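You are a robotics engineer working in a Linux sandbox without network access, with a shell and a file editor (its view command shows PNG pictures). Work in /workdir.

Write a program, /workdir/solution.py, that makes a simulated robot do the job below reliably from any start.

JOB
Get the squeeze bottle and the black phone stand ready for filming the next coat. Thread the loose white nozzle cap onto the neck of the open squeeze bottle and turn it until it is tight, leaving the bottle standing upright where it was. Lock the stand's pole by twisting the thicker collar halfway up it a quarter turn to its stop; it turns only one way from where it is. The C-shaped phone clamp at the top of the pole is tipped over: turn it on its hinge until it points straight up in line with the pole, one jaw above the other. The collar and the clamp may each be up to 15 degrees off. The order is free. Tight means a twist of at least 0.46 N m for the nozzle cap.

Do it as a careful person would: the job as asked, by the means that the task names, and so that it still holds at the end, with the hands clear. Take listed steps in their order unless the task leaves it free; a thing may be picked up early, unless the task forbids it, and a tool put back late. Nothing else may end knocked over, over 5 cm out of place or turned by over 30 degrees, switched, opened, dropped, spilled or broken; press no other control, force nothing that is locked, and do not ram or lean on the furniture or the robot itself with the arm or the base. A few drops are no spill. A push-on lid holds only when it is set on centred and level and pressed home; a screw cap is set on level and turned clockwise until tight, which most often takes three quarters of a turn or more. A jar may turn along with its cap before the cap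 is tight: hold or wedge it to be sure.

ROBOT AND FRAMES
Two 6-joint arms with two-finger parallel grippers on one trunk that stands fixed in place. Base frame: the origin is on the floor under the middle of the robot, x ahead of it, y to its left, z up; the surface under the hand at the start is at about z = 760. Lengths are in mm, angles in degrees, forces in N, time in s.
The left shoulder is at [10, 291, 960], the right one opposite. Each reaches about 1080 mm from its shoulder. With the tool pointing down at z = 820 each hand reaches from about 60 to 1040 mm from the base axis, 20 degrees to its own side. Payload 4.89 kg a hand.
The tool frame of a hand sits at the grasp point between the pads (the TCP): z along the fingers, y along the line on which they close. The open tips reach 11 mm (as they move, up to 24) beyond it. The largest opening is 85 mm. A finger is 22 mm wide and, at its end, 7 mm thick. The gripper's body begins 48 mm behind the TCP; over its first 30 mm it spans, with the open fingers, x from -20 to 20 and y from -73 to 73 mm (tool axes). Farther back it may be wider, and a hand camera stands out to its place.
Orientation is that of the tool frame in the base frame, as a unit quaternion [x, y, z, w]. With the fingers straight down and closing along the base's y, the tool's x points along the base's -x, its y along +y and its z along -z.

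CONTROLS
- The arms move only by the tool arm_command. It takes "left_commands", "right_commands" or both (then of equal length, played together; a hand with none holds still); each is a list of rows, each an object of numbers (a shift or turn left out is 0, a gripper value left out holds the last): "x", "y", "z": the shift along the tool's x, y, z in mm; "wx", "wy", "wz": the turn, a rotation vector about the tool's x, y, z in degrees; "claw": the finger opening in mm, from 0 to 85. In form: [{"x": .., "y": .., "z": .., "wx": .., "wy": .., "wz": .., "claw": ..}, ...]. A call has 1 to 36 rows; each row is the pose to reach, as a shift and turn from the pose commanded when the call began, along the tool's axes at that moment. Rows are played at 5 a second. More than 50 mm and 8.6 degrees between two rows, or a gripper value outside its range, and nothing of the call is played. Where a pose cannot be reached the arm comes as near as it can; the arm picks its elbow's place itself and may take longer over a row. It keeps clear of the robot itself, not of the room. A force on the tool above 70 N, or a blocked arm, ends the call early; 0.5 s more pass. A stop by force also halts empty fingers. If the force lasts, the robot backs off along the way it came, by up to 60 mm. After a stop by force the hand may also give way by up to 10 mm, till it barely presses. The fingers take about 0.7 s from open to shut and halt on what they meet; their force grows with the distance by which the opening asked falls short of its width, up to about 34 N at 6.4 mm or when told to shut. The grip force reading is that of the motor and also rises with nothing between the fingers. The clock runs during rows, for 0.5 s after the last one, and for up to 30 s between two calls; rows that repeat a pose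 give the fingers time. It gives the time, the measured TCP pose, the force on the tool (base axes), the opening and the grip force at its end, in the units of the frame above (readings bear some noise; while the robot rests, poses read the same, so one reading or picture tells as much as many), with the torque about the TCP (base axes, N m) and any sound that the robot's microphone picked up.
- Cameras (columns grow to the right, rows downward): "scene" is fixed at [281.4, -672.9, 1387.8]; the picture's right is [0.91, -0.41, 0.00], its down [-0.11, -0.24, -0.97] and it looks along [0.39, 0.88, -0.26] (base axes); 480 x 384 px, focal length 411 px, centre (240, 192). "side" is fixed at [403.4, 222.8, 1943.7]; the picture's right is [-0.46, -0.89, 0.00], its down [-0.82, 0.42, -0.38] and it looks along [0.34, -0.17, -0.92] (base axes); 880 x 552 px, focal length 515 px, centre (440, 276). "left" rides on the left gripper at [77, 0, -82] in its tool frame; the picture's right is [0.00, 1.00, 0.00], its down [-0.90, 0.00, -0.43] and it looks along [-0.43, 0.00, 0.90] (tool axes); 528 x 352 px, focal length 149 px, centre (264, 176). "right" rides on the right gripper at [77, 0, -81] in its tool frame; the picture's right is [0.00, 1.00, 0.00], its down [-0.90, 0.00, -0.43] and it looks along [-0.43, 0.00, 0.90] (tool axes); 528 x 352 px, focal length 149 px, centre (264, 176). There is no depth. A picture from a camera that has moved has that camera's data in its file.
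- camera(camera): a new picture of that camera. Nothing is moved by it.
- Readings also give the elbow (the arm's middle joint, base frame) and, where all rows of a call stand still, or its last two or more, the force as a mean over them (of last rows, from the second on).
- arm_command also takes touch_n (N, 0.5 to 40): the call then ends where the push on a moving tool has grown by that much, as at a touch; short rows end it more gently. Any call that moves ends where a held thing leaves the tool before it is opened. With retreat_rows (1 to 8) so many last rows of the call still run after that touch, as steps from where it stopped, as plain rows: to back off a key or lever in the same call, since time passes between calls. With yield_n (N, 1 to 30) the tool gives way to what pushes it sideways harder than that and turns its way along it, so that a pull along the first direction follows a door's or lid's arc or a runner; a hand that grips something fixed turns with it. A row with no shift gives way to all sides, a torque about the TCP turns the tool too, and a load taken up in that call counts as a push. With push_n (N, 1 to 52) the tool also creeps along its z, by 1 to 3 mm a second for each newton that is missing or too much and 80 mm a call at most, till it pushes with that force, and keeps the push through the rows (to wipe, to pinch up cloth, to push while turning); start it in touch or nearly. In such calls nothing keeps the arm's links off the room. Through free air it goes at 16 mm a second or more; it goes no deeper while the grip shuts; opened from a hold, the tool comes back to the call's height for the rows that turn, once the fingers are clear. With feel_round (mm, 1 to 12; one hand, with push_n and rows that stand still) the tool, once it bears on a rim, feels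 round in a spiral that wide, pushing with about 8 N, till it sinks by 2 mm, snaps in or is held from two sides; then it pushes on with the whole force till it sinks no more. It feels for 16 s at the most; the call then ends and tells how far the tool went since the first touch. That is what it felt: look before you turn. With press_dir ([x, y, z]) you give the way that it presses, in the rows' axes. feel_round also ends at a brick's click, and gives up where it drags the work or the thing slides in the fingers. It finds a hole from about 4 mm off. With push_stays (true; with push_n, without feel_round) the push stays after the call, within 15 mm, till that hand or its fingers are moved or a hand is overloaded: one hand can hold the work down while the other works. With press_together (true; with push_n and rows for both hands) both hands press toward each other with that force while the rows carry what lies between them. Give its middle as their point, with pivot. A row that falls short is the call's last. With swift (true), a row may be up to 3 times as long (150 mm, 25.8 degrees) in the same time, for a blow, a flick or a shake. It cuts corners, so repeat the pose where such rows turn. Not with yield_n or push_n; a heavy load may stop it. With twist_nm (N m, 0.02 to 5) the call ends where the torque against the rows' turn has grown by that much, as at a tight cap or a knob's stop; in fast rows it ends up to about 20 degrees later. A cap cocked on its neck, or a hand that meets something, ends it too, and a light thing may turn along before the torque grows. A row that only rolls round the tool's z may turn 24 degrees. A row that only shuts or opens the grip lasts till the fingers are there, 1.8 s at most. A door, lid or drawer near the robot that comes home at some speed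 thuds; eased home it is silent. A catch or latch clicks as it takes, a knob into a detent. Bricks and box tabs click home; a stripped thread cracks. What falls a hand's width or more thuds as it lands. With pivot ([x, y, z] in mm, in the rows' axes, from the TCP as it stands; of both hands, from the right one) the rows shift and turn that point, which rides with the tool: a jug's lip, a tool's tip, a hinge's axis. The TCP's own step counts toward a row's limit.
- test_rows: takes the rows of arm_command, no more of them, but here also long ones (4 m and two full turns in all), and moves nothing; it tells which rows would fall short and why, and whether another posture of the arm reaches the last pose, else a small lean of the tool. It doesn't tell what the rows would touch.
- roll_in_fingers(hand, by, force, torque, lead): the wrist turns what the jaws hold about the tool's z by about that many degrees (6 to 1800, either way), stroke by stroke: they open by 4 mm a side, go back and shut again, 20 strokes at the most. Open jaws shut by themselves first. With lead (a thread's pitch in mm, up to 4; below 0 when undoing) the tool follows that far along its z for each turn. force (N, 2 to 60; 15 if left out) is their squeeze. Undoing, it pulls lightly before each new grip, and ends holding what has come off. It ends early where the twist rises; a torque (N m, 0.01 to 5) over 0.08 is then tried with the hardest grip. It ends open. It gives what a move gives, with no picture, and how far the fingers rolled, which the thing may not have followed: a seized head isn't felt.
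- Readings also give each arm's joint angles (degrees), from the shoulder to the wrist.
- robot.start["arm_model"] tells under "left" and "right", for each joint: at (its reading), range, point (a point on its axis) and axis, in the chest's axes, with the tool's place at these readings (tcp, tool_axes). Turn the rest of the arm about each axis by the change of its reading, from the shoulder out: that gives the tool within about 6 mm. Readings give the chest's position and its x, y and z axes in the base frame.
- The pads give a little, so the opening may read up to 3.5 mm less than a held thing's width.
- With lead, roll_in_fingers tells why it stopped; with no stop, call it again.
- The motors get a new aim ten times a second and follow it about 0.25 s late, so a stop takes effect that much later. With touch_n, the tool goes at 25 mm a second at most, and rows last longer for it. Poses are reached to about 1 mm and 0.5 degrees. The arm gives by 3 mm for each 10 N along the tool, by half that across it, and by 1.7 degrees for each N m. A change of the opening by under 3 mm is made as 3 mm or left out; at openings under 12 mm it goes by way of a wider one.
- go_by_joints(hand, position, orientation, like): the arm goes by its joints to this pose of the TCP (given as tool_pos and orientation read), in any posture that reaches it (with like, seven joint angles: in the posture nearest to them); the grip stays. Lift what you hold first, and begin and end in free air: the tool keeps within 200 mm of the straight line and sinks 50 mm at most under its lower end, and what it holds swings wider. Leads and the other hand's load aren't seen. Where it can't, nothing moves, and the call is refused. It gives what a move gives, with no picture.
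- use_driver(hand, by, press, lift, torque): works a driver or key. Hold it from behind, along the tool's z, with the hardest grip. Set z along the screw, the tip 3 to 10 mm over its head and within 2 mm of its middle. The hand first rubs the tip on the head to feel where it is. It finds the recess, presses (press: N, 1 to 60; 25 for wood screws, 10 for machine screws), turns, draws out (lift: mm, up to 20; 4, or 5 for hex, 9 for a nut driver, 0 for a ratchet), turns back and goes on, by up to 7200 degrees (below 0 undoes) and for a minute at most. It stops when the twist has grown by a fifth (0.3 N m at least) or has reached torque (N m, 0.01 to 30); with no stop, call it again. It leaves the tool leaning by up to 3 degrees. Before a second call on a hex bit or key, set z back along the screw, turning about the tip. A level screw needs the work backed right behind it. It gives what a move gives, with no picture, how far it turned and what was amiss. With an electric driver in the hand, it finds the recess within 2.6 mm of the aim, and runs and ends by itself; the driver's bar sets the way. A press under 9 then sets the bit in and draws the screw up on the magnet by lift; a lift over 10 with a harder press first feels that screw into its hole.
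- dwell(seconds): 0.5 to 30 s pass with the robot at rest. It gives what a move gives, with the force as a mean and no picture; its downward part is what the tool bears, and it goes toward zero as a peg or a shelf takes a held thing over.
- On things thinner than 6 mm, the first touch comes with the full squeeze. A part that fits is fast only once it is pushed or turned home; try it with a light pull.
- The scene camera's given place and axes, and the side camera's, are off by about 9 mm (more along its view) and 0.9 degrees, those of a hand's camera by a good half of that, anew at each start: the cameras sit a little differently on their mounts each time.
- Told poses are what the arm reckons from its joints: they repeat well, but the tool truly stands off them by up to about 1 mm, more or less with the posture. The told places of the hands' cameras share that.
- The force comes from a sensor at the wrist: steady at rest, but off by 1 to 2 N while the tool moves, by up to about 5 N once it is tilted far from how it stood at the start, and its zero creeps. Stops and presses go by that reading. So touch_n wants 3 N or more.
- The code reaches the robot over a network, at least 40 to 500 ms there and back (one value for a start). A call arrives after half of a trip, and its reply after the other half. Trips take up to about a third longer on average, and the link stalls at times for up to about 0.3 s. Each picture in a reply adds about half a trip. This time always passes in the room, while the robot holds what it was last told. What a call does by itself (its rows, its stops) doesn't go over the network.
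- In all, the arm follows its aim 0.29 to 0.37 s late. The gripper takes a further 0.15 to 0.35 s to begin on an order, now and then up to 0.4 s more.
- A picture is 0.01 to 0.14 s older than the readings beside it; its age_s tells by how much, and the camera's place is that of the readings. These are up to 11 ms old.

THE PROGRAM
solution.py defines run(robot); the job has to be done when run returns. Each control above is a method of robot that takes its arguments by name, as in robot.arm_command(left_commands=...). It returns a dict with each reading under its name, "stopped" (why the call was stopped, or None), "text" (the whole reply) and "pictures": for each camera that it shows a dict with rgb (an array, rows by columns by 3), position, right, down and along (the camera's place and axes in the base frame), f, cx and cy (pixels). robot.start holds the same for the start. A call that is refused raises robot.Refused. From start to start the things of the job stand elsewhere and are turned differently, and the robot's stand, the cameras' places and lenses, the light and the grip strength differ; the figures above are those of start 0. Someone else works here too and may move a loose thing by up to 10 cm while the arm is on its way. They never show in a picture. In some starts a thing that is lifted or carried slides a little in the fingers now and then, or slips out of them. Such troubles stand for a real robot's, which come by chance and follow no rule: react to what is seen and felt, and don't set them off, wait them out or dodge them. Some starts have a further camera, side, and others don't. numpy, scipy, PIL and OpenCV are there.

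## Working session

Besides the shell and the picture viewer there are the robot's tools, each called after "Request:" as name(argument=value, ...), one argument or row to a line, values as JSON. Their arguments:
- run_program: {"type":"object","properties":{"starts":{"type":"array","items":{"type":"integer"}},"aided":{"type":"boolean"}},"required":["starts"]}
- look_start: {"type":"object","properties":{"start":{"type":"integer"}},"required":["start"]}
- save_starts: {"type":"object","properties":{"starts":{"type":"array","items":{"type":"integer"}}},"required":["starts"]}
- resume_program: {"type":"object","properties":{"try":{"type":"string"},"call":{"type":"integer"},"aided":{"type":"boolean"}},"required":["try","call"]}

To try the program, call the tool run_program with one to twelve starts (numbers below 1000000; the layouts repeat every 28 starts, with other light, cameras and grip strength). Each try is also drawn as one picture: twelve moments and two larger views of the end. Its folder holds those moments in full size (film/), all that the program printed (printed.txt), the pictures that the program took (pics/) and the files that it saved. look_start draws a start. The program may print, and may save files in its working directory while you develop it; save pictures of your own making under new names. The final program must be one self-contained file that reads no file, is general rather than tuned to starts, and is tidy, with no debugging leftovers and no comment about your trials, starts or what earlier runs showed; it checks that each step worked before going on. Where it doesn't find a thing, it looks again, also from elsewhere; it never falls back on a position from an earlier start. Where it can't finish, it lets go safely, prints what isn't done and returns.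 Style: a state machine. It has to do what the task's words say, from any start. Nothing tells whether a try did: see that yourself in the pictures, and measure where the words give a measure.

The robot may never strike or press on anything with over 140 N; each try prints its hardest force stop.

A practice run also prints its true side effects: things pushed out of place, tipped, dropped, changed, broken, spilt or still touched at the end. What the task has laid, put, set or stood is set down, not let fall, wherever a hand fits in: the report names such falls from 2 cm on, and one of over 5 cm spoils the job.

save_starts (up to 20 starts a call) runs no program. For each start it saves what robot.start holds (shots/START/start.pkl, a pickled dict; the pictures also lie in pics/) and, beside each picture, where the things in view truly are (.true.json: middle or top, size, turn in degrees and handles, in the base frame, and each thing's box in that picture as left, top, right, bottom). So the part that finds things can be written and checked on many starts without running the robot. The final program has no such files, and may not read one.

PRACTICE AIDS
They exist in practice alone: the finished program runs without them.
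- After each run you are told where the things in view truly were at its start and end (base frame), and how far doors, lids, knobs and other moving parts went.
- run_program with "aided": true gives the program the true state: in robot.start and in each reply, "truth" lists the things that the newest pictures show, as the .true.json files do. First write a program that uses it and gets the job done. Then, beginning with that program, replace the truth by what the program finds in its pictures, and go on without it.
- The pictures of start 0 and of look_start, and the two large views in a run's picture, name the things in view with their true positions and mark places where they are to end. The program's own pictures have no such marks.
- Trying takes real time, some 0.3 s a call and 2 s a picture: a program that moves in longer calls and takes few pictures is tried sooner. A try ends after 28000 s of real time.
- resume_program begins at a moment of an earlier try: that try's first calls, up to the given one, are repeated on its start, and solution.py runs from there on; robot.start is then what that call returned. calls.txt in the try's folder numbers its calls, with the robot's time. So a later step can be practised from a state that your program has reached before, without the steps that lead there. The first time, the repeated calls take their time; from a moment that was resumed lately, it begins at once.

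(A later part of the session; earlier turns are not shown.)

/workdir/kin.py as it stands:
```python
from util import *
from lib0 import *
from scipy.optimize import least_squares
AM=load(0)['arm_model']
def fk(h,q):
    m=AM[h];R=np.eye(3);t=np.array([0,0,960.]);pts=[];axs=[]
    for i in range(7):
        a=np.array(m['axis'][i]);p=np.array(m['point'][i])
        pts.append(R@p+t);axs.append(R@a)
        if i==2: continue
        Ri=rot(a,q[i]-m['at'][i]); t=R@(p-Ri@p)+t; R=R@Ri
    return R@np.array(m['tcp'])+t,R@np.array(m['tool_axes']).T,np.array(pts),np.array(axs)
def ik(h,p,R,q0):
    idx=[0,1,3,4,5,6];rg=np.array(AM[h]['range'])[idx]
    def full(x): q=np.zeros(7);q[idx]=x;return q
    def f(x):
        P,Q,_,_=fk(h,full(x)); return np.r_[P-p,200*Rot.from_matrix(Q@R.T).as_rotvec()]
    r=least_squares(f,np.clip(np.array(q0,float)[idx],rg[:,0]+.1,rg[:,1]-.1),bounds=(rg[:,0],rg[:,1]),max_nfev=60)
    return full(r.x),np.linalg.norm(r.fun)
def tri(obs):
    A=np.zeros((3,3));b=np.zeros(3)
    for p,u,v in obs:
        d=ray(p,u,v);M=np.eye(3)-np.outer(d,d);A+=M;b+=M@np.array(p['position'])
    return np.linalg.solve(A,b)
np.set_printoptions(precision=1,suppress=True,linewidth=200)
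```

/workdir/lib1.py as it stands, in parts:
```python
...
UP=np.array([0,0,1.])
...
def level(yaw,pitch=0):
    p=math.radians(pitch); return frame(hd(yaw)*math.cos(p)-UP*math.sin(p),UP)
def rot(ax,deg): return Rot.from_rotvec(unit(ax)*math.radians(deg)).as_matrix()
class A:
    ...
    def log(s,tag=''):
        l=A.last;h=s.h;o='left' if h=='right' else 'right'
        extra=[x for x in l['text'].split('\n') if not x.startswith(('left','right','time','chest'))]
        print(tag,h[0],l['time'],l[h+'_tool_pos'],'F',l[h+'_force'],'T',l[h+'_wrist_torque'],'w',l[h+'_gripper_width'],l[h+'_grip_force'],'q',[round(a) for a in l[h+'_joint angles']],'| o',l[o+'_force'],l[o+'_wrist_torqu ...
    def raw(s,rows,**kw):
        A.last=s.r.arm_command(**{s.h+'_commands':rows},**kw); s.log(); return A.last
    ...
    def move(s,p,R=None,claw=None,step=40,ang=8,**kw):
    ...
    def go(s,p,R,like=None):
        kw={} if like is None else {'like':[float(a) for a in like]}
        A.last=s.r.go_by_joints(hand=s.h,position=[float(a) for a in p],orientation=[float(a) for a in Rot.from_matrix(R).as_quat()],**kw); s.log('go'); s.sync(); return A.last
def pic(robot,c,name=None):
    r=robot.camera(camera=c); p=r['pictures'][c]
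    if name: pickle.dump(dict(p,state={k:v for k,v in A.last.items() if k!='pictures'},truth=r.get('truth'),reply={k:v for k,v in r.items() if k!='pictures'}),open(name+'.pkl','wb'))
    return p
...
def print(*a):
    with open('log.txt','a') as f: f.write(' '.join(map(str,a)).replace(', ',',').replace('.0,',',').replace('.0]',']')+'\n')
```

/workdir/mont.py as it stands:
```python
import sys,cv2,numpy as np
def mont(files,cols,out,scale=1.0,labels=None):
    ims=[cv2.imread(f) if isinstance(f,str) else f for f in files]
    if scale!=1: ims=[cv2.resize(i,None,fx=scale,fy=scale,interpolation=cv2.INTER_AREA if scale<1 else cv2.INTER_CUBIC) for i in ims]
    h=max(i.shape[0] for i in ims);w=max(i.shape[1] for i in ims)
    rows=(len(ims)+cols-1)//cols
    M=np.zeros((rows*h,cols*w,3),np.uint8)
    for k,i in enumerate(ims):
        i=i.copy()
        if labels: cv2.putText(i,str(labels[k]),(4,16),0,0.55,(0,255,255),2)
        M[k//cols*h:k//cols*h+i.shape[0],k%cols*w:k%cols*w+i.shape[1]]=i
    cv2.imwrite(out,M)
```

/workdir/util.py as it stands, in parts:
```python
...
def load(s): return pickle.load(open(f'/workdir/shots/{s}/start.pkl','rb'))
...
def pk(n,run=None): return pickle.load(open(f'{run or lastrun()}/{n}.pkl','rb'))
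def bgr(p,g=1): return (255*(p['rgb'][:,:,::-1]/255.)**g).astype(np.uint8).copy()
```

```bash
cd /workdir; python3 -c "
from util import *
ims=[]
for n in ['r_survey','l_survey','r_bot1','r_bot2','r_bot3']:
    ims+=[bgr(pk(n,f'runs/009_start{s}')) for s in (3,7,12,14)]
mont(ims,4,'v/a.png',0.92)
"
```

```text
(no output)
```

View /workdir/v/a.png

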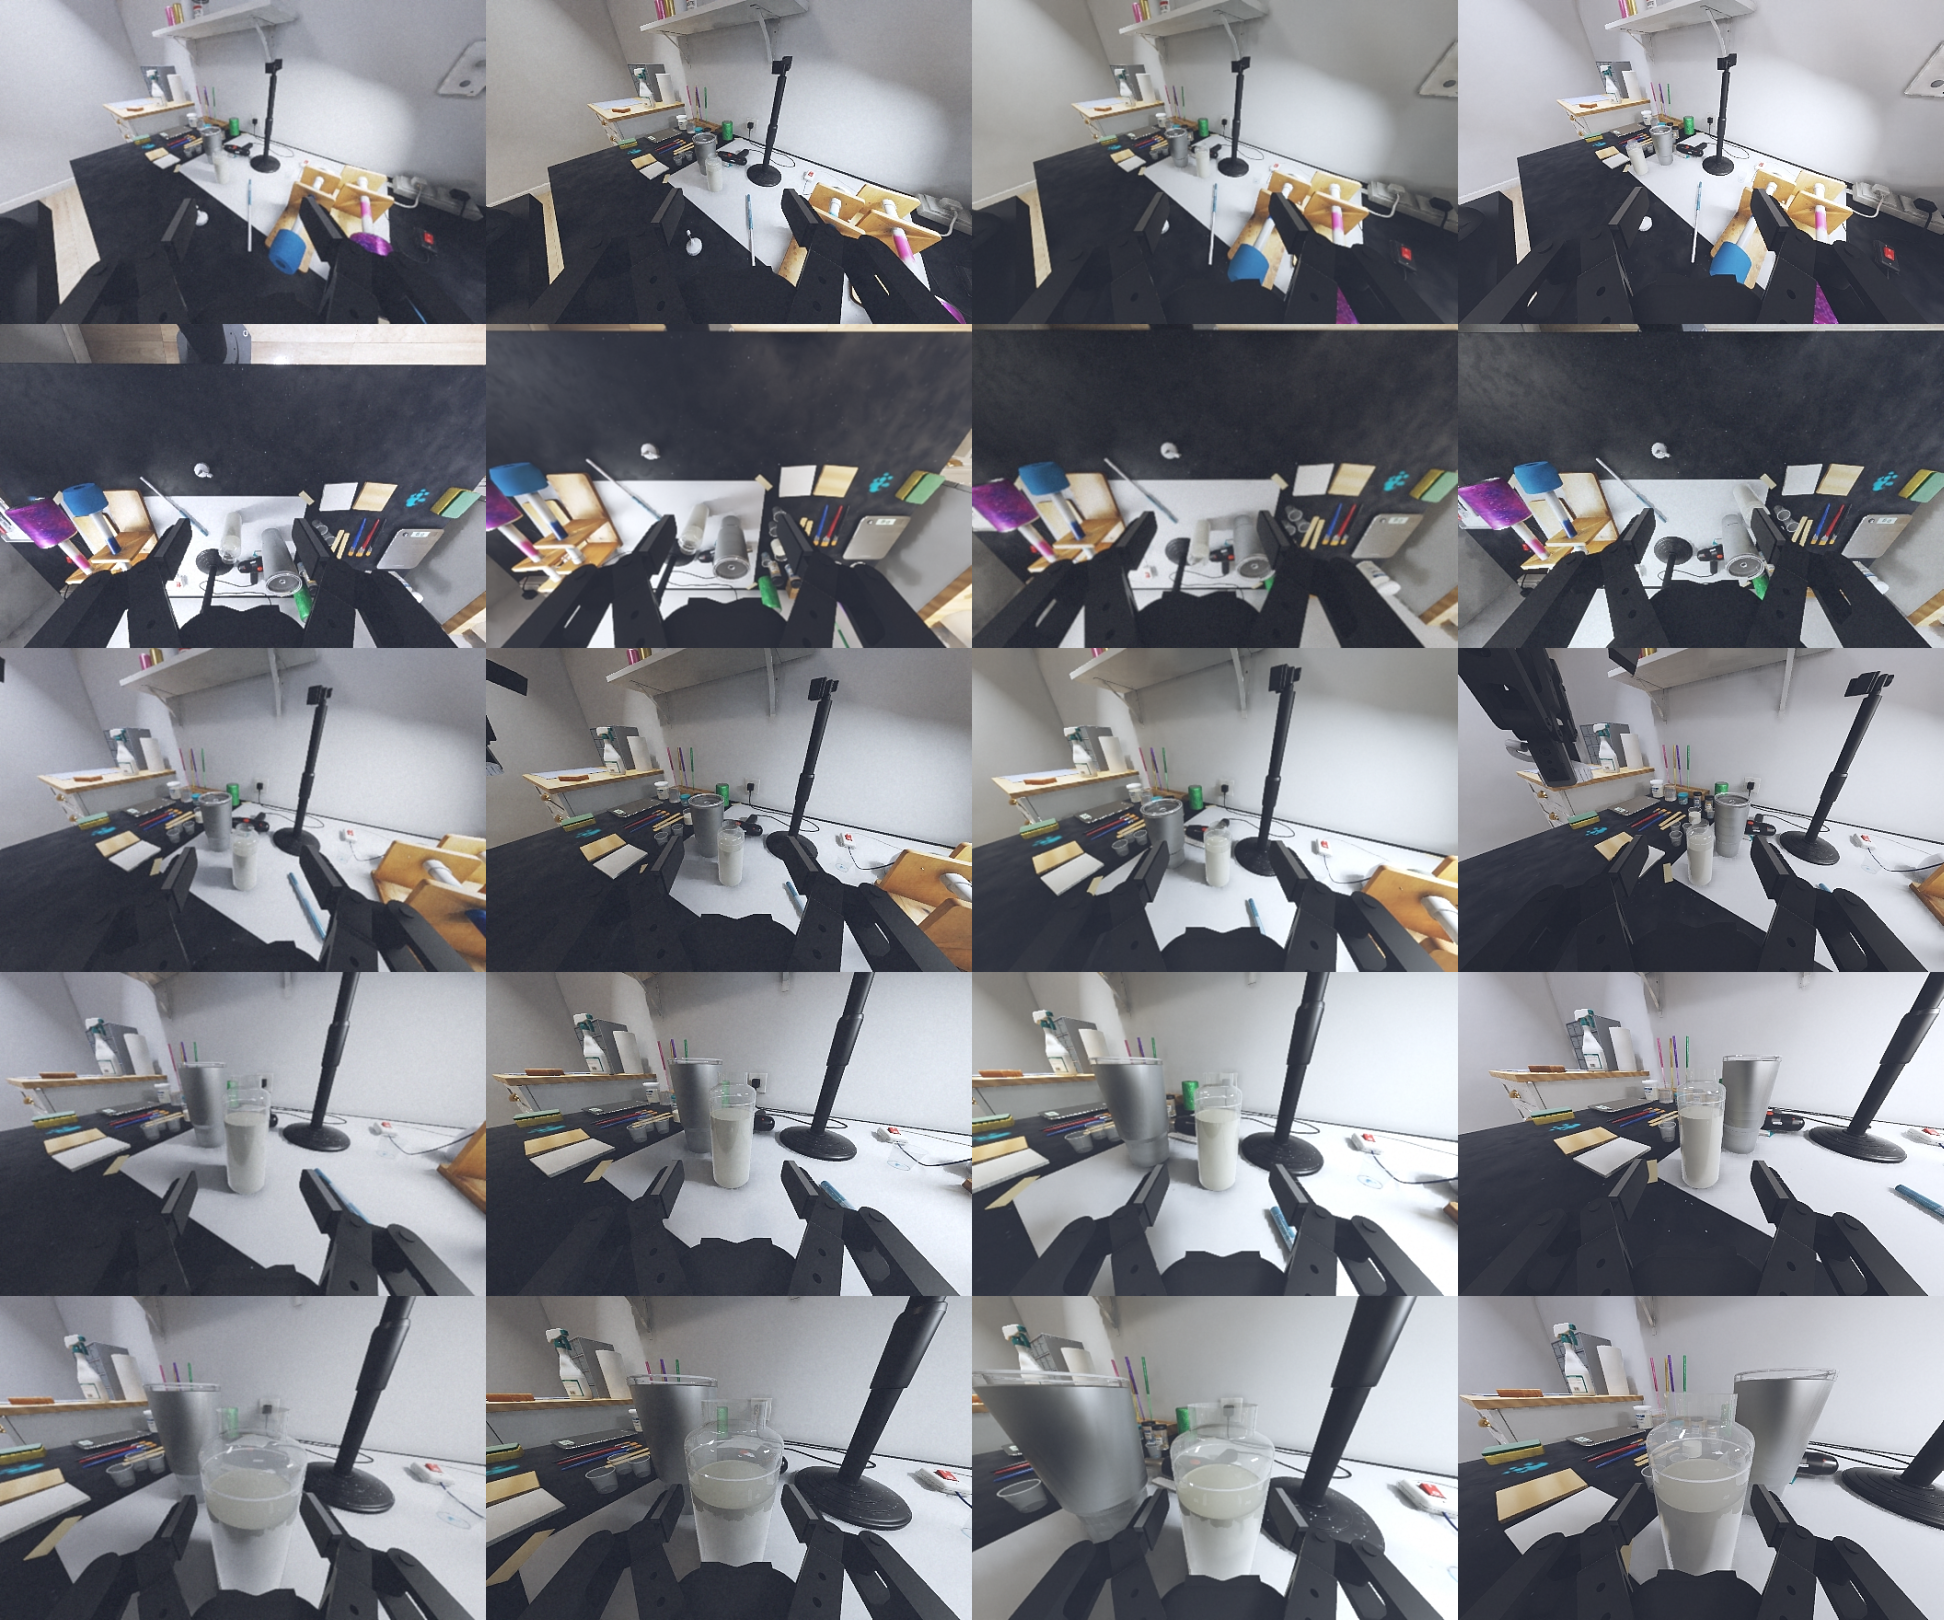

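```bash
cd /workdir; python3 -c "
from util import *
ims=[]
def ch(p):
    a=cv2.GaussianBlur(p['rgb'].astype(np.float32),(0,0),0.8)
    l=np.log(a+5)
    y=l[...,1]-l[...,2]; r=l[...,0]-l[...,1]
    L=a.mean(2); m=L>np.percentile(L,75)
    y-=np.median(y[m]); r-=np.median(r[m])
    return np.clip(np.dstack([L*.5,60+y*2000,60+r*2000]),0,255).astype(np.uint8)
for n in ['r_survey','l_survey','r_bot1','r_bot2']:
    ims+=[ch(pk(n,f'runs/009_start{s}')) for s in (3,7,12,14)]
mont(ims,4,'v/a.png',0.92)
"
cat > ba.py <<'E'
from kin import *
import sys,itertools
def camR(p): return np.column_stack([p['right'],p['down'],p['along']])
def calib(run,hand,full=False):
    ps=[pickle.load(open(f,'rb')) for f in sorted(glob.glob(f'{run}/{hand[0]}_*.pkl'))]
    sift=cv2.SIFT_create(contrastThreshold=0.02);F=[]
    for p in ps:
        g=cv2.cvtColor(p['rgb'],cv2.COLOR_RGB2GRAY)
        k,d=sift.detectAndCompute(g,None)
        uv=np.array([a.pt for a in k])-0.25
        ok=~((uv[:,1]>200)&((abs(uv[:,0]-264)>45)|(uv[:,1]>280)))
        F.append((uv[ok],d[ok]))
    M=[]
    for i,j in itertools.combinations(range(len(ps)),2):
        if np.linalg.norm(ps[i]['position']-ps[j]['position'])<40 or len(F[i][0])<3 or len(F[j][0])<3: continue
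        for a,b in cv2.BFMatcher().knnMatch(F[i][1],F[j][1],k=2):
            if a.distance<.75*b.distance: M.append((i,j,*F[i][0][a.queryIdx],*F[j][0][a.trainIdx]))
    M=np.array(M);I=M[:,0].astype(int);J=M[:,1].astype(int)
    Rs=np.array([camR(p) for p in ps]);Ps=np.array([p['position'] for p in ps]);f=ps[0]['f']
    def res(x):
        dR=Rot.from_rotvec(np.radians(x[3:6])).as_matrix()
        def rays(K,uv):
            n=(uv+0.5-[264,176])/(f*(1+x[6])); n=n*(1+x[7]*(n**2).sum(1,keepdims=True))
            d=np.c_[n,np.ones(len(n))]; s=np.linalg.norm(d,axis=1); d/=s[:,None]
            return Ps[K]+Rs[K]@x[:3],np.einsum('nij,nj->ni',Rs[K],d@dR.T),s
        o1,d1,s1=rays(I,M[:,2:4]);o2,d2,s2=rays(J,M[:,4:6]);b=o2-o1
        e=(np.cross(d1,d2)*b).sum(1)
        return e*f/np.sqrt((np.cross(d1,b)**2).sum(1)/s2**3+(np.cross(d2,b)**2).sum(1)/s1**3)
    x=np.zeros(8);w=np.r_[[.1]*3,[1]*3,[0,0] if full else [1e5,1e5]]
    for sc in (2,.7,.3): r=least_squares(lambda x:np.r_[np.arctan(res(x)/sc/2)*sc*2,x*w*.3],x,loss='cauchy',f_scale=sc,x_scale=[1,1,1,.2,.2,.2,.01,.01]);x=r.x
    e=res(x);return x,(abs(e)<.7).sum(),np.median(abs(e)),f
if __name__=='__main__':
  np.set_printoptions(precision=3)
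  for s in (1,3,7,12,14,18):
    for h in ('left','right'):
        print(s,h,*calib(f'runs/009_start{s}',h,True))
E
python3 ba.py
```

```text
1 left [ 2.642  3.638 -9.086 -0.565  0.621  1.491 -0.022  0.016] 51 58.086001799742895 149.2
1 right [  1.474  46.459 -21.273  -0.124   0.025  -0.1     0.025  -0.019] 649 1.2824573030291884 149.2
3 left [ 3.653 -4.603  1.989 -0.024  0.02   0.772 -0.006 -0.01 ] 47 75.50287916107972 149.2
3 right [ 9.34  -3.547  1.011  0.432  0.304  0.804  0.009 -0.009] 711 2.4007869317345305 149.2
7 left [-3.657  5.958 -5.88   0.053  0.876 -0.003 -0.018 -0.008] 65 61.61654503920157 149.2
7 right [-16.639  69.73  -11.888   0.694   0.088   0.228   0.025  -0.013] 385 0.7291424108275554 149.2
12 left [10.056  0.089  8.808 -0.057 -0.262  0.906 -0.019 -0.005] 48 60.137715984388485 149.2
12 right [ 5.374 79.818  6.614  0.626 -0.365  0.323  0.023 -0.012] 539 8.569411795192714 149.2
14 left [-5.312  2.32   2.681 -0.186  0.093  0.712 -0.03   0.001] 55 69.36712080929507 149.2
14 right [-8.579 22.384 -3.848 -0.366 -0.204 -0.856 -0.    -0.004] 339 1.4264427092722023 149.2
18 left [ 3.414  3.903 -3.355  0.327  0.26   0.124  0.001 -0.012] 54 65.56620845449658 149.2
18 right [ -1.466  97.63  -74.349   1.031  -0.468   1.21    0.097  -0.039] 410 13.717438039892997 149.2
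```

View /workdir/v/a.png

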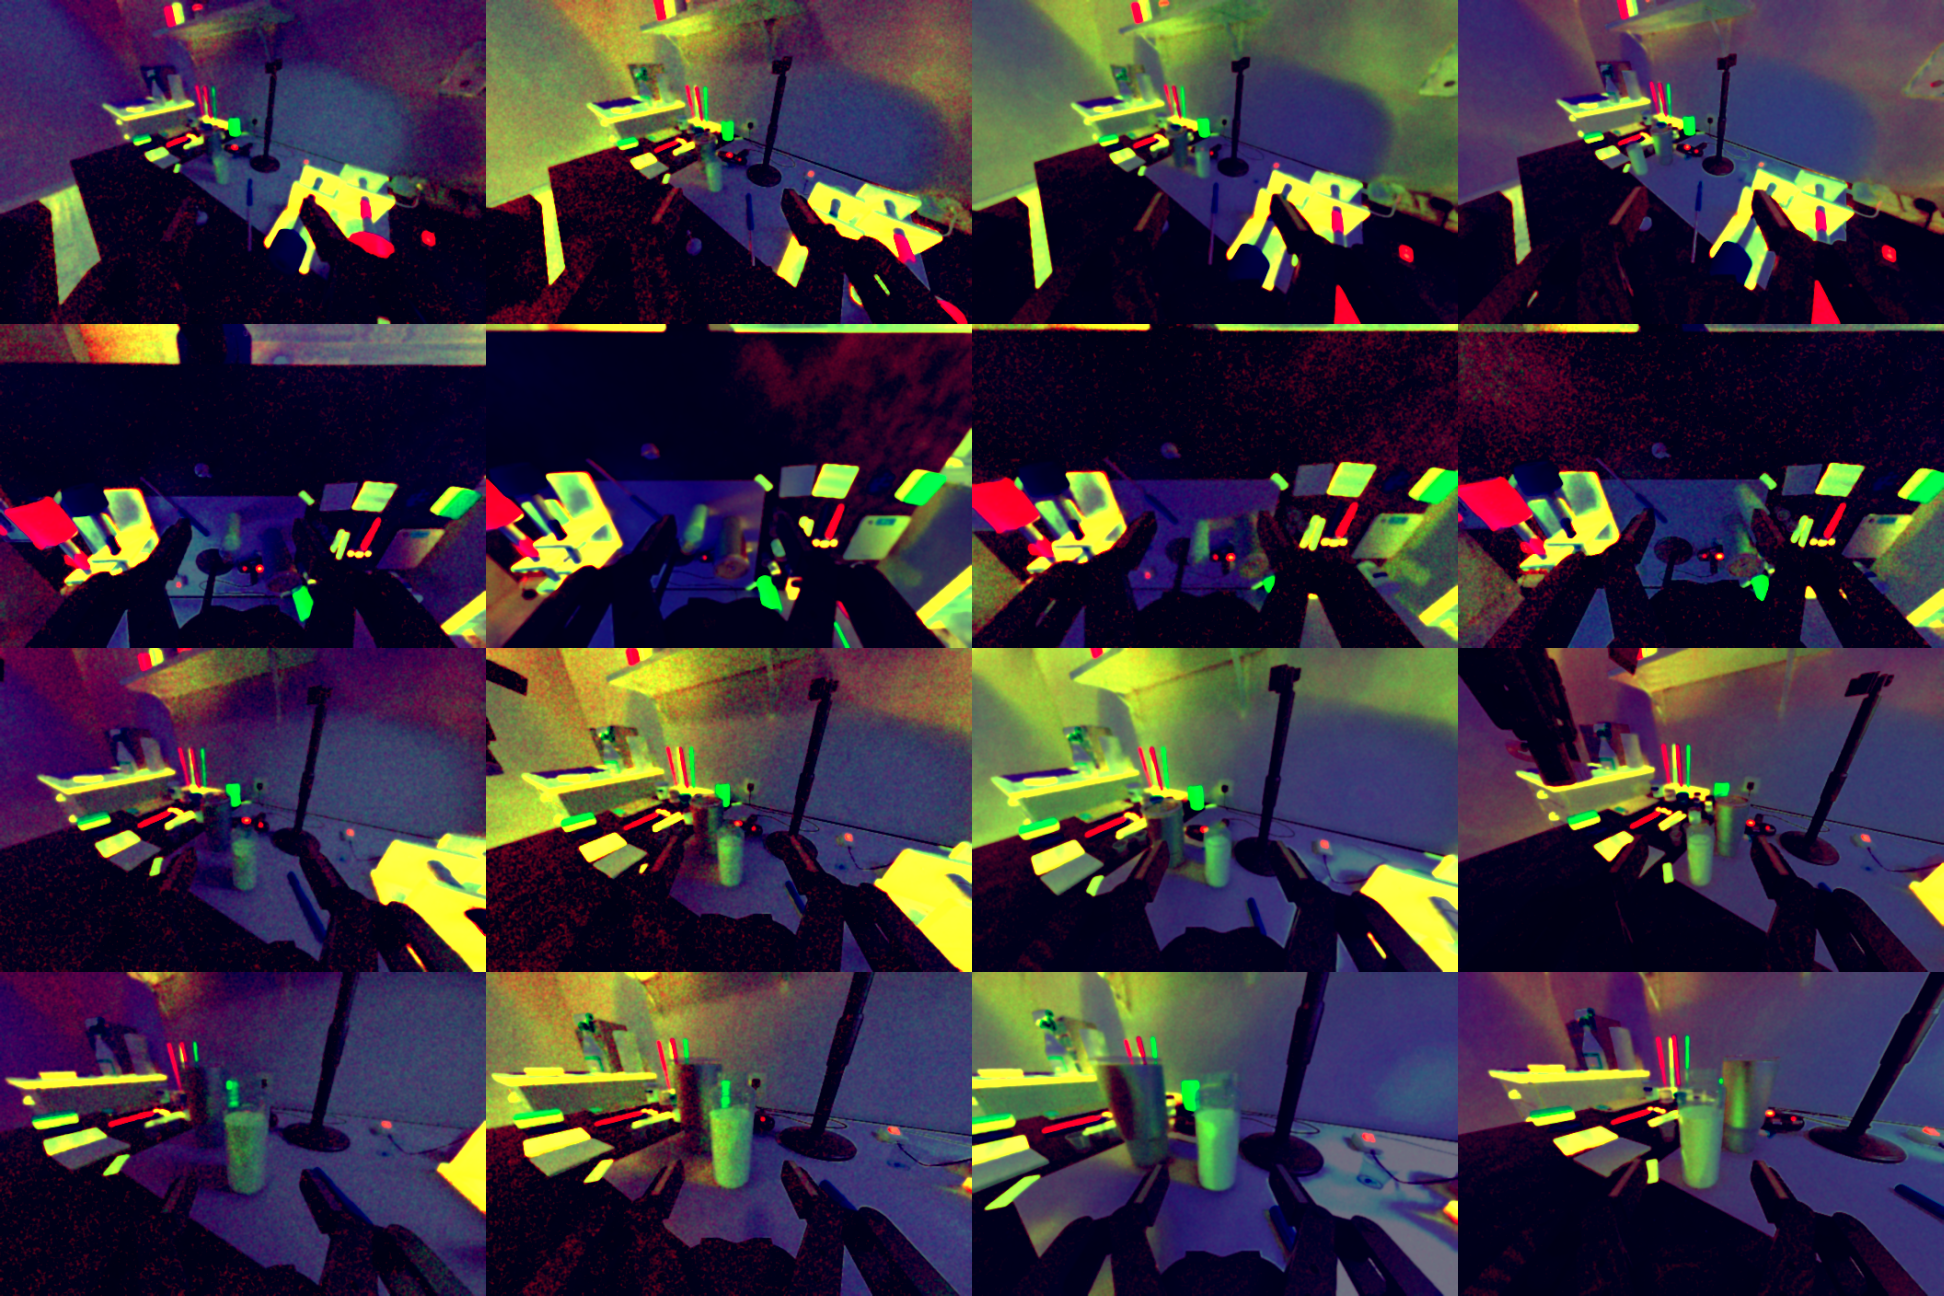

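```bash
cd /workdir; cat > ex8.py <<'E'
def run(robot):
    L=A(robot,'left');R=A(robot,'right')
    L.move([300,480,1300])
    for H,sg in((R,-1),(L,1)):
        c=np.array([560,60+sg*100,1120.])
        H.go(c,level(0),like=[20,10,0,110,20,-110,0])
        k=0
        for d,y,p,r in [((0,0,0),0,0,0),((0,0,60),0,-30,0),((-40,60*sg,0),-25*sg,10,35),((30,-50*sg,-30),-10*sg,25,-35),((-60,0,-60),15*sg,0,-50),((20,90*sg,-40),-35*sg,-15,0),((0,-60*sg,20),0,15,60),((-50,20,-50),-20*sg,30,10),((50,30,-60),10*sg,-10,25)]:
            Rr=level(y,p)@rot(UP,r)
            H.move(c+d,Rr); H.raw([{},{}]); pic(robot,H.h,f'{H.h[0]}_{k}'); k+=1
        H.move([450,sg*400,1200],level(-sg*10))
E
cat lib1.py ex8.py > solution.py
```

```text
(no output)
```

Request:
run_program(
  starts=[1,7,12],
  aided=true,
)

```text
start 1: the program ran to its end; ended at 83 s after 59 calls; force stops 0; side effects: none; picture: runs/010_start1/film.png
truly, at the start (base frame, mm): squeeze bottle middle [581.0, 129.0, 842.0], turned -158.0 degrees; stand twist clutch middle [862.0, 53.0, 971.0], turned to 90.0 degrees (shut 0.0, open 90.0); phone holder middle [880.0, 64.0, 1189.0], turned to 80.0 degrees (shut 0.0, open 80.0)
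truly, at the end (base frame, mm): squeeze bottle middle [581.0, 129.0, 842.0], turned -158.0 degrees; stand twist clutch middle [862.0, 53.0, 971.0], turned to 90.0 degrees (shut 0.0, open 90.0); phone holder middle [880.0, 64.0, 1189.0], turned to 80.0 degrees (shut 0.0, open 80.0); tumbler middle [570.0, -369.0, 858.0], turned -83.0 degrees; work lamp head middle [828.0, -445.0, 1186.0], turned to 0.0 degrees (shut 0.0, open 45.0); clear cup lid middle [713.0, 283.0, 933.0], turned -90.0 degrees; right turner arm middle [649.0, -359.0, 858.0], turned to -0.0 degrees (shut 0.0, open 360.0); left turner arm middle [552.0, -221.0, 858.0], turned to 0.0 degrees (shut 0.0, open 360.0); crumpled paper scrap middle [685.0, 290.0, 891.0], turned -54.0 degrees; crumpled paper scrap middle [682.0, 269.0, 891.0], turned -8.0 degrees; crumpled paper scrap middle [701.0, 305.0, 892.0], turned 116.0 degrees; crumpled paper scrap middle [691.0, 302.0, 878.0], turned -167.0 degrees; crumpled paper scrap middle [711.0, 311.0, 877.0], turned 101.0 degrees; crumpled paper scrap middle [725.0, 308.0, 888.0], turned -142.0 degrees; crumpled paper scrap middle [701.0, 249.0, 888.0], turned -118.0 degrees; crumpled paper scrap middle [714.0, 281.0, 869.0], turned 163.0 degrees
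truly, parts that move: stand twist clutch turns from 0 (shut) to 90 (open) degrees: 90 at the start, 90 to 90 on the way, 90 at the end; phone holder turns from 0 (shut) to 80 (open) degrees: 80 at the start, 80 to 80 on the way, 80 at the end; left turner arm turns from 0 (shut) to 360 (open) degrees: 0 at the start, 0 to 0 on the way, 0 at the end; stand pole slides from 0 (shut) to 130 (open) mm: 0.1 at the start, 0.1 to 0.1 on the way, 0.1 at the end; bottle tip cap turns from 0 (shut) to 100 (open) degrees: 72 at the start, 72 to 72 on the way, 72 at the end; phone holder jaw slides from 0 (shut) to 28 (open) mm: -0 at the start, -0 to -0 on the way, -0 at the end; right turner arm turns from 0 (shut) to 360 (open) degrees: -0 at the start, -0 to -0 on the way, -0 at the end; work lamp head turns from 0 (shut) to 45 (open) degrees: 0 at the start, 0 to 0 on the way, 0 at the end

start 7: the program ran to its end; ended at 74 s after 59 calls; force stops 0; side effects: none; picture: runs/010_start7/film.png
truly, at the start (base frame, mm): squeeze bottle middle [658.0, 72.0, 842.0], turned -95.0 degrees; stand twist clutch middle [862.0, -47.0, 971.0], turned to 90.0 degrees (shut 0.0, open 90.0); phone holder middle [880.0, -36.0, 1189.0], turned to 80.0 degrees (shut 0.0, open 80.0)
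truly, at the end (base frame, mm): squeeze bottle middle [658.0, 72.0, 842.0], turned -95.0 degrees; stand twist clutch middle [862.0, -47.0, 971.0], turned to 90.0 degrees (shut 0.0, open 90.0); phone holder middle [880.0, -36.0, 1189.0], turned to 80.0 degrees (shut 0.0, open 80.0); tumbler middle [570.0, -469.0, 858.0], turned -83.0 degrees; left turner arm middle [552.0, -321.0, 858.0], turned to 0.0 degrees (shut 0.0, open 360.0); right turner arm middle [649.0, -459.0, 858.0], turned to -0.0 degrees (shut 0.0, open 360.0); work lamp head middle [828.0, -545.0, 1186.0], turned to 0.0 degrees (shut 0.0, open 45.0); clear cup lid middle [713.0, 183.0, 933.0], turned -90.0 degrees; crumpled paper scrap middle [685.0, 190.0, 891.0], turned -54.0 degrees; crumpled paper scrap middle [701.0, 205.0, 892.0], turned 116.0 degrees; tile coaster middle [545.0, 385.0, 764.0], turned -86.0 degrees; crumpled paper scrap middle [691.0, 202.0, 878.0], turned -167.0 degrees
truly, parts that move: stand twist clutch turns from 0 (shut) to 90 (open) degrees: 90 at the start, 90 to 90 on the way, 90 at the end; phone holder turns from 0 (shut) to 80 (open) degrees: 80 at the start, 80 to 80 on the way, 80 at the end; stand pole slides from 0 (shut) to 130 (open) mm: 0.1 at the start, 0.1 to 0.1 on the way, 0.1 at the end; bottle tip cap turns from 0 (shut) to 100 (open) degrees: 72 at the start, 72 to 72 on the way, 72 at the end; phone holder jaw slides from 0 (shut) to 28 (open) mm: -0 at the start, -0 to -0 on the way, -0 at the end; left turner arm turns from 0 (shut) to 360 (open) degrees: 0 at the start, 0 to 0 on the way, 0 at the end; right turner arm turns from 0 (shut) to 360 (open) degrees: -0 at the start, -0 to -0 on the way, -0 at the end; work lamp head turns from 0 (shut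) to 45 (open) degrees: 0 at the start, 0 to 0 on the way, 0 at the end

start 12: the program ran to its end; ended at 84 s after 59 calls; force stops 0; side effects: none; picture: runs/010_start12/film.png
truly, at the start (base frame, mm): squeeze bottle middle [728.0, 130.0, 842.0], turned 143.0 degrees; stand twist clutch middle [862.0, 53.0, 971.0], turned to 90.0 degrees (shut 0.0, open 90.0); phone holder middle [880.0, 64.0, 1189.0], turned to 80.0 degrees (shut 0.0, open 80.0)
truly, at the end (base frame, mm): squeeze bottle middle [728.0, 130.0, 842.0], turned 143.0 degrees; stand twist clutch middle [862.0, 53.0, 971.0], turned to 90.0 degrees (shut 0.0, open 90.0); phone holder middle [880.0, 64.0, 1189.0], turned to 80.0 degrees (shut 0.0, open 80.0); tumbler middle [570.0, -369.0, 858.0], turned -83.0 degrees; work lamp head middle [828.0, -445.0, 1186.0], turned to 0.0 degrees (shut 0.0, open 45.0); clear cup lid middle [713.0, 283.0, 933.0], turned -90.0 degrees; right turner arm middle [649.0, -359.0, 858.0], turned to -0.0 degrees (shut 0.0, open 360.0); left turner arm middle [552.0, -221.0, 858.0], turned to 0.0 degrees (shut 0.0, open 360.0); crumpled paper scrap middle [685.0, 290.0, 891.0], turned -54.0 degrees; crumpled paper scrap middle [682.0, 269.0, 891.0], turned -8.0 degrees; crumpled paper scrap middle [701.0, 305.0, 892.0], turned 116.0 degrees; crumpled paper scrap middle [711.0, 311.0, 877.0], turned 101.0 degrees; crumpled paper scrap middle [689.0, 259.0, 878.0], turned -124.0 degrees; crumpled paper scrap middle [725.0, 308.0, 888.0], turned -142.0 degrees; crumpled paper scrap middle [714.0, 281.0, 869.0], turned 163.0 degrees; crumpled paper scrap middle [736.0, 302.0, 875.0], turned 160.0 degrees
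truly, parts that move: stand twist clutch turns from 0 (shut) to 90 (open) degrees: 90 at the start, 90 to 90 on the way, 90 at the end; phone holder turns from 0 (shut) to 80 (open) degrees: 80 at the start, 80 to 80 on the way, 80 at the end; left turner arm turns from 0 (shut) to 360 (open) degrees: 0 at the start, 0 to 0 on the way, 0 at the end; stand pole slides from 0 (shut) to 130 (open) mm: 0.1 at the start, 0.1 to 0.1 on the way, 0.1 at the end; bottle tip cap turns from 0 (shut) to 100 (open) degrees: 72 at the start, 72 to 72 on the way, 72 at the end; phone holder jaw slides from 0 (shut) to 28 (open) mm: -0 at the start, -0 to -0 on the way, -0 at the end; right turner arm turns from 0 (shut) to 360 (open) degrees: -0 at the start, -0 to -0 on the way, -0 at the end; work lamp head turns from 0 (shut) to 45 (open) degrees: 0 at the start, 0 to 0 on the way, 0 at the end
```

```bash
cd /workdir; python3 -c "
from ba import *
np.set_printoptions(precision=3)
for s in (1,7,12):
    for h in ('left','right'):
        for full in (True,False): print(s,h,*calib(f'runs/010_start{s}',h,full))
        p=pk(h[0]+'_0',f'runs/010_start{s}');st=p['reply'];T=Rot.from_quat(p['state'][h+'_orientation']).as_matrix()
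        print('   told',T.T@(p['position']-p['state'][h+'_tool_pos']),T.T@p['along'],T.T@p['right'])
print(st.keys())
mont([bgr(pk(h+'_1',f'runs/010_start{s}'),.7)[170:352,130:398] for h in 'lr' for s in (1,7,12)],3,'v/a.png',2.2)
"
```

```text
1 left [ 2.958  1.118 -3.239  0.046  0.437  0.703 -0.002  0.   ] 280 1.0620048338073302 149.2
1 left [ 3.012  1.063 -3.238  0.047  0.439  0.708 -0.     0.   ] 282 1.0741753690578966 149.2
   told [ 76.837  -0.075 -82.036] [-0.429  0.     0.903] [0.001 1.    0.   ]
1 right [-1.792  2.939  0.373 -0.334  0.159  0.044  0.002  0.   ] 377 1.1339177731631889 149.2
1 right [-0.279  2.554  2.067 -0.357  0.02  -0.01  -0.     0.   ] 376 1.1271976236146877 149.2
   told [ 78.199  -0.521 -80.6  ] [-0.43   0.     0.903] [-0.  1. -0.]
7 left [-1.313 -2.736 -3.294 -0.097  0.319  0.022  0.005 -0.003] 676 0.5709045692675598 149.2
7 left [ 0.369 -1.771  0.778 -0.017  0.184  0.003 -0.    -0.   ] 678 0.5757573091767311 149.2
   told [ 76.924   0.264 -81.747] [-0.429 -0.     0.903] [0. 1. 0.]
7 right [ -3.9    -1.33  -13.188   0.166   0.049  -0.117   0.018  -0.011] 239 0.9200434280460019 149.2
7 right [-3.421 -0.683 -0.525  0.23   0.016 -0.119  0.    -0.   ] 240 0.9087889805642381 149.2
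   told [ 78.343  -0.817 -81.651] [-0.43  -0.     0.903] [0.001 1.    0.   ]
12 left [ 6.1    2.205 -1.094  0.064  0.203  0.174  0.003 -0.002] 592 0.8114079298480071 149.2
12 left [ 6.244  1.983  0.846  0.038  0.195  0.175  0.    -0.   ] 590 0.791448585905865 149.2
   told [ 76.832  -0.168 -81.884] [-0.43  -0.002  0.903] [-0.001  1.     0.002]
12 right [-2.825 -3.219 -4.033  0.033 -0.304  0.415  0.012 -0.002] 489 1.2218335956756379 149.2
12 right [-2.428 -2.687  1.148  0.067 -0.322  0.361  0.     0.   ] 480 1.2502401232585596 149.2
   told [ 77.901   0.375 -81.101] [-0.429 -0.     0.903] [-0.  1.  0.]
dict_keys(['stopped', 'text', 'taken', 'truth'])
```

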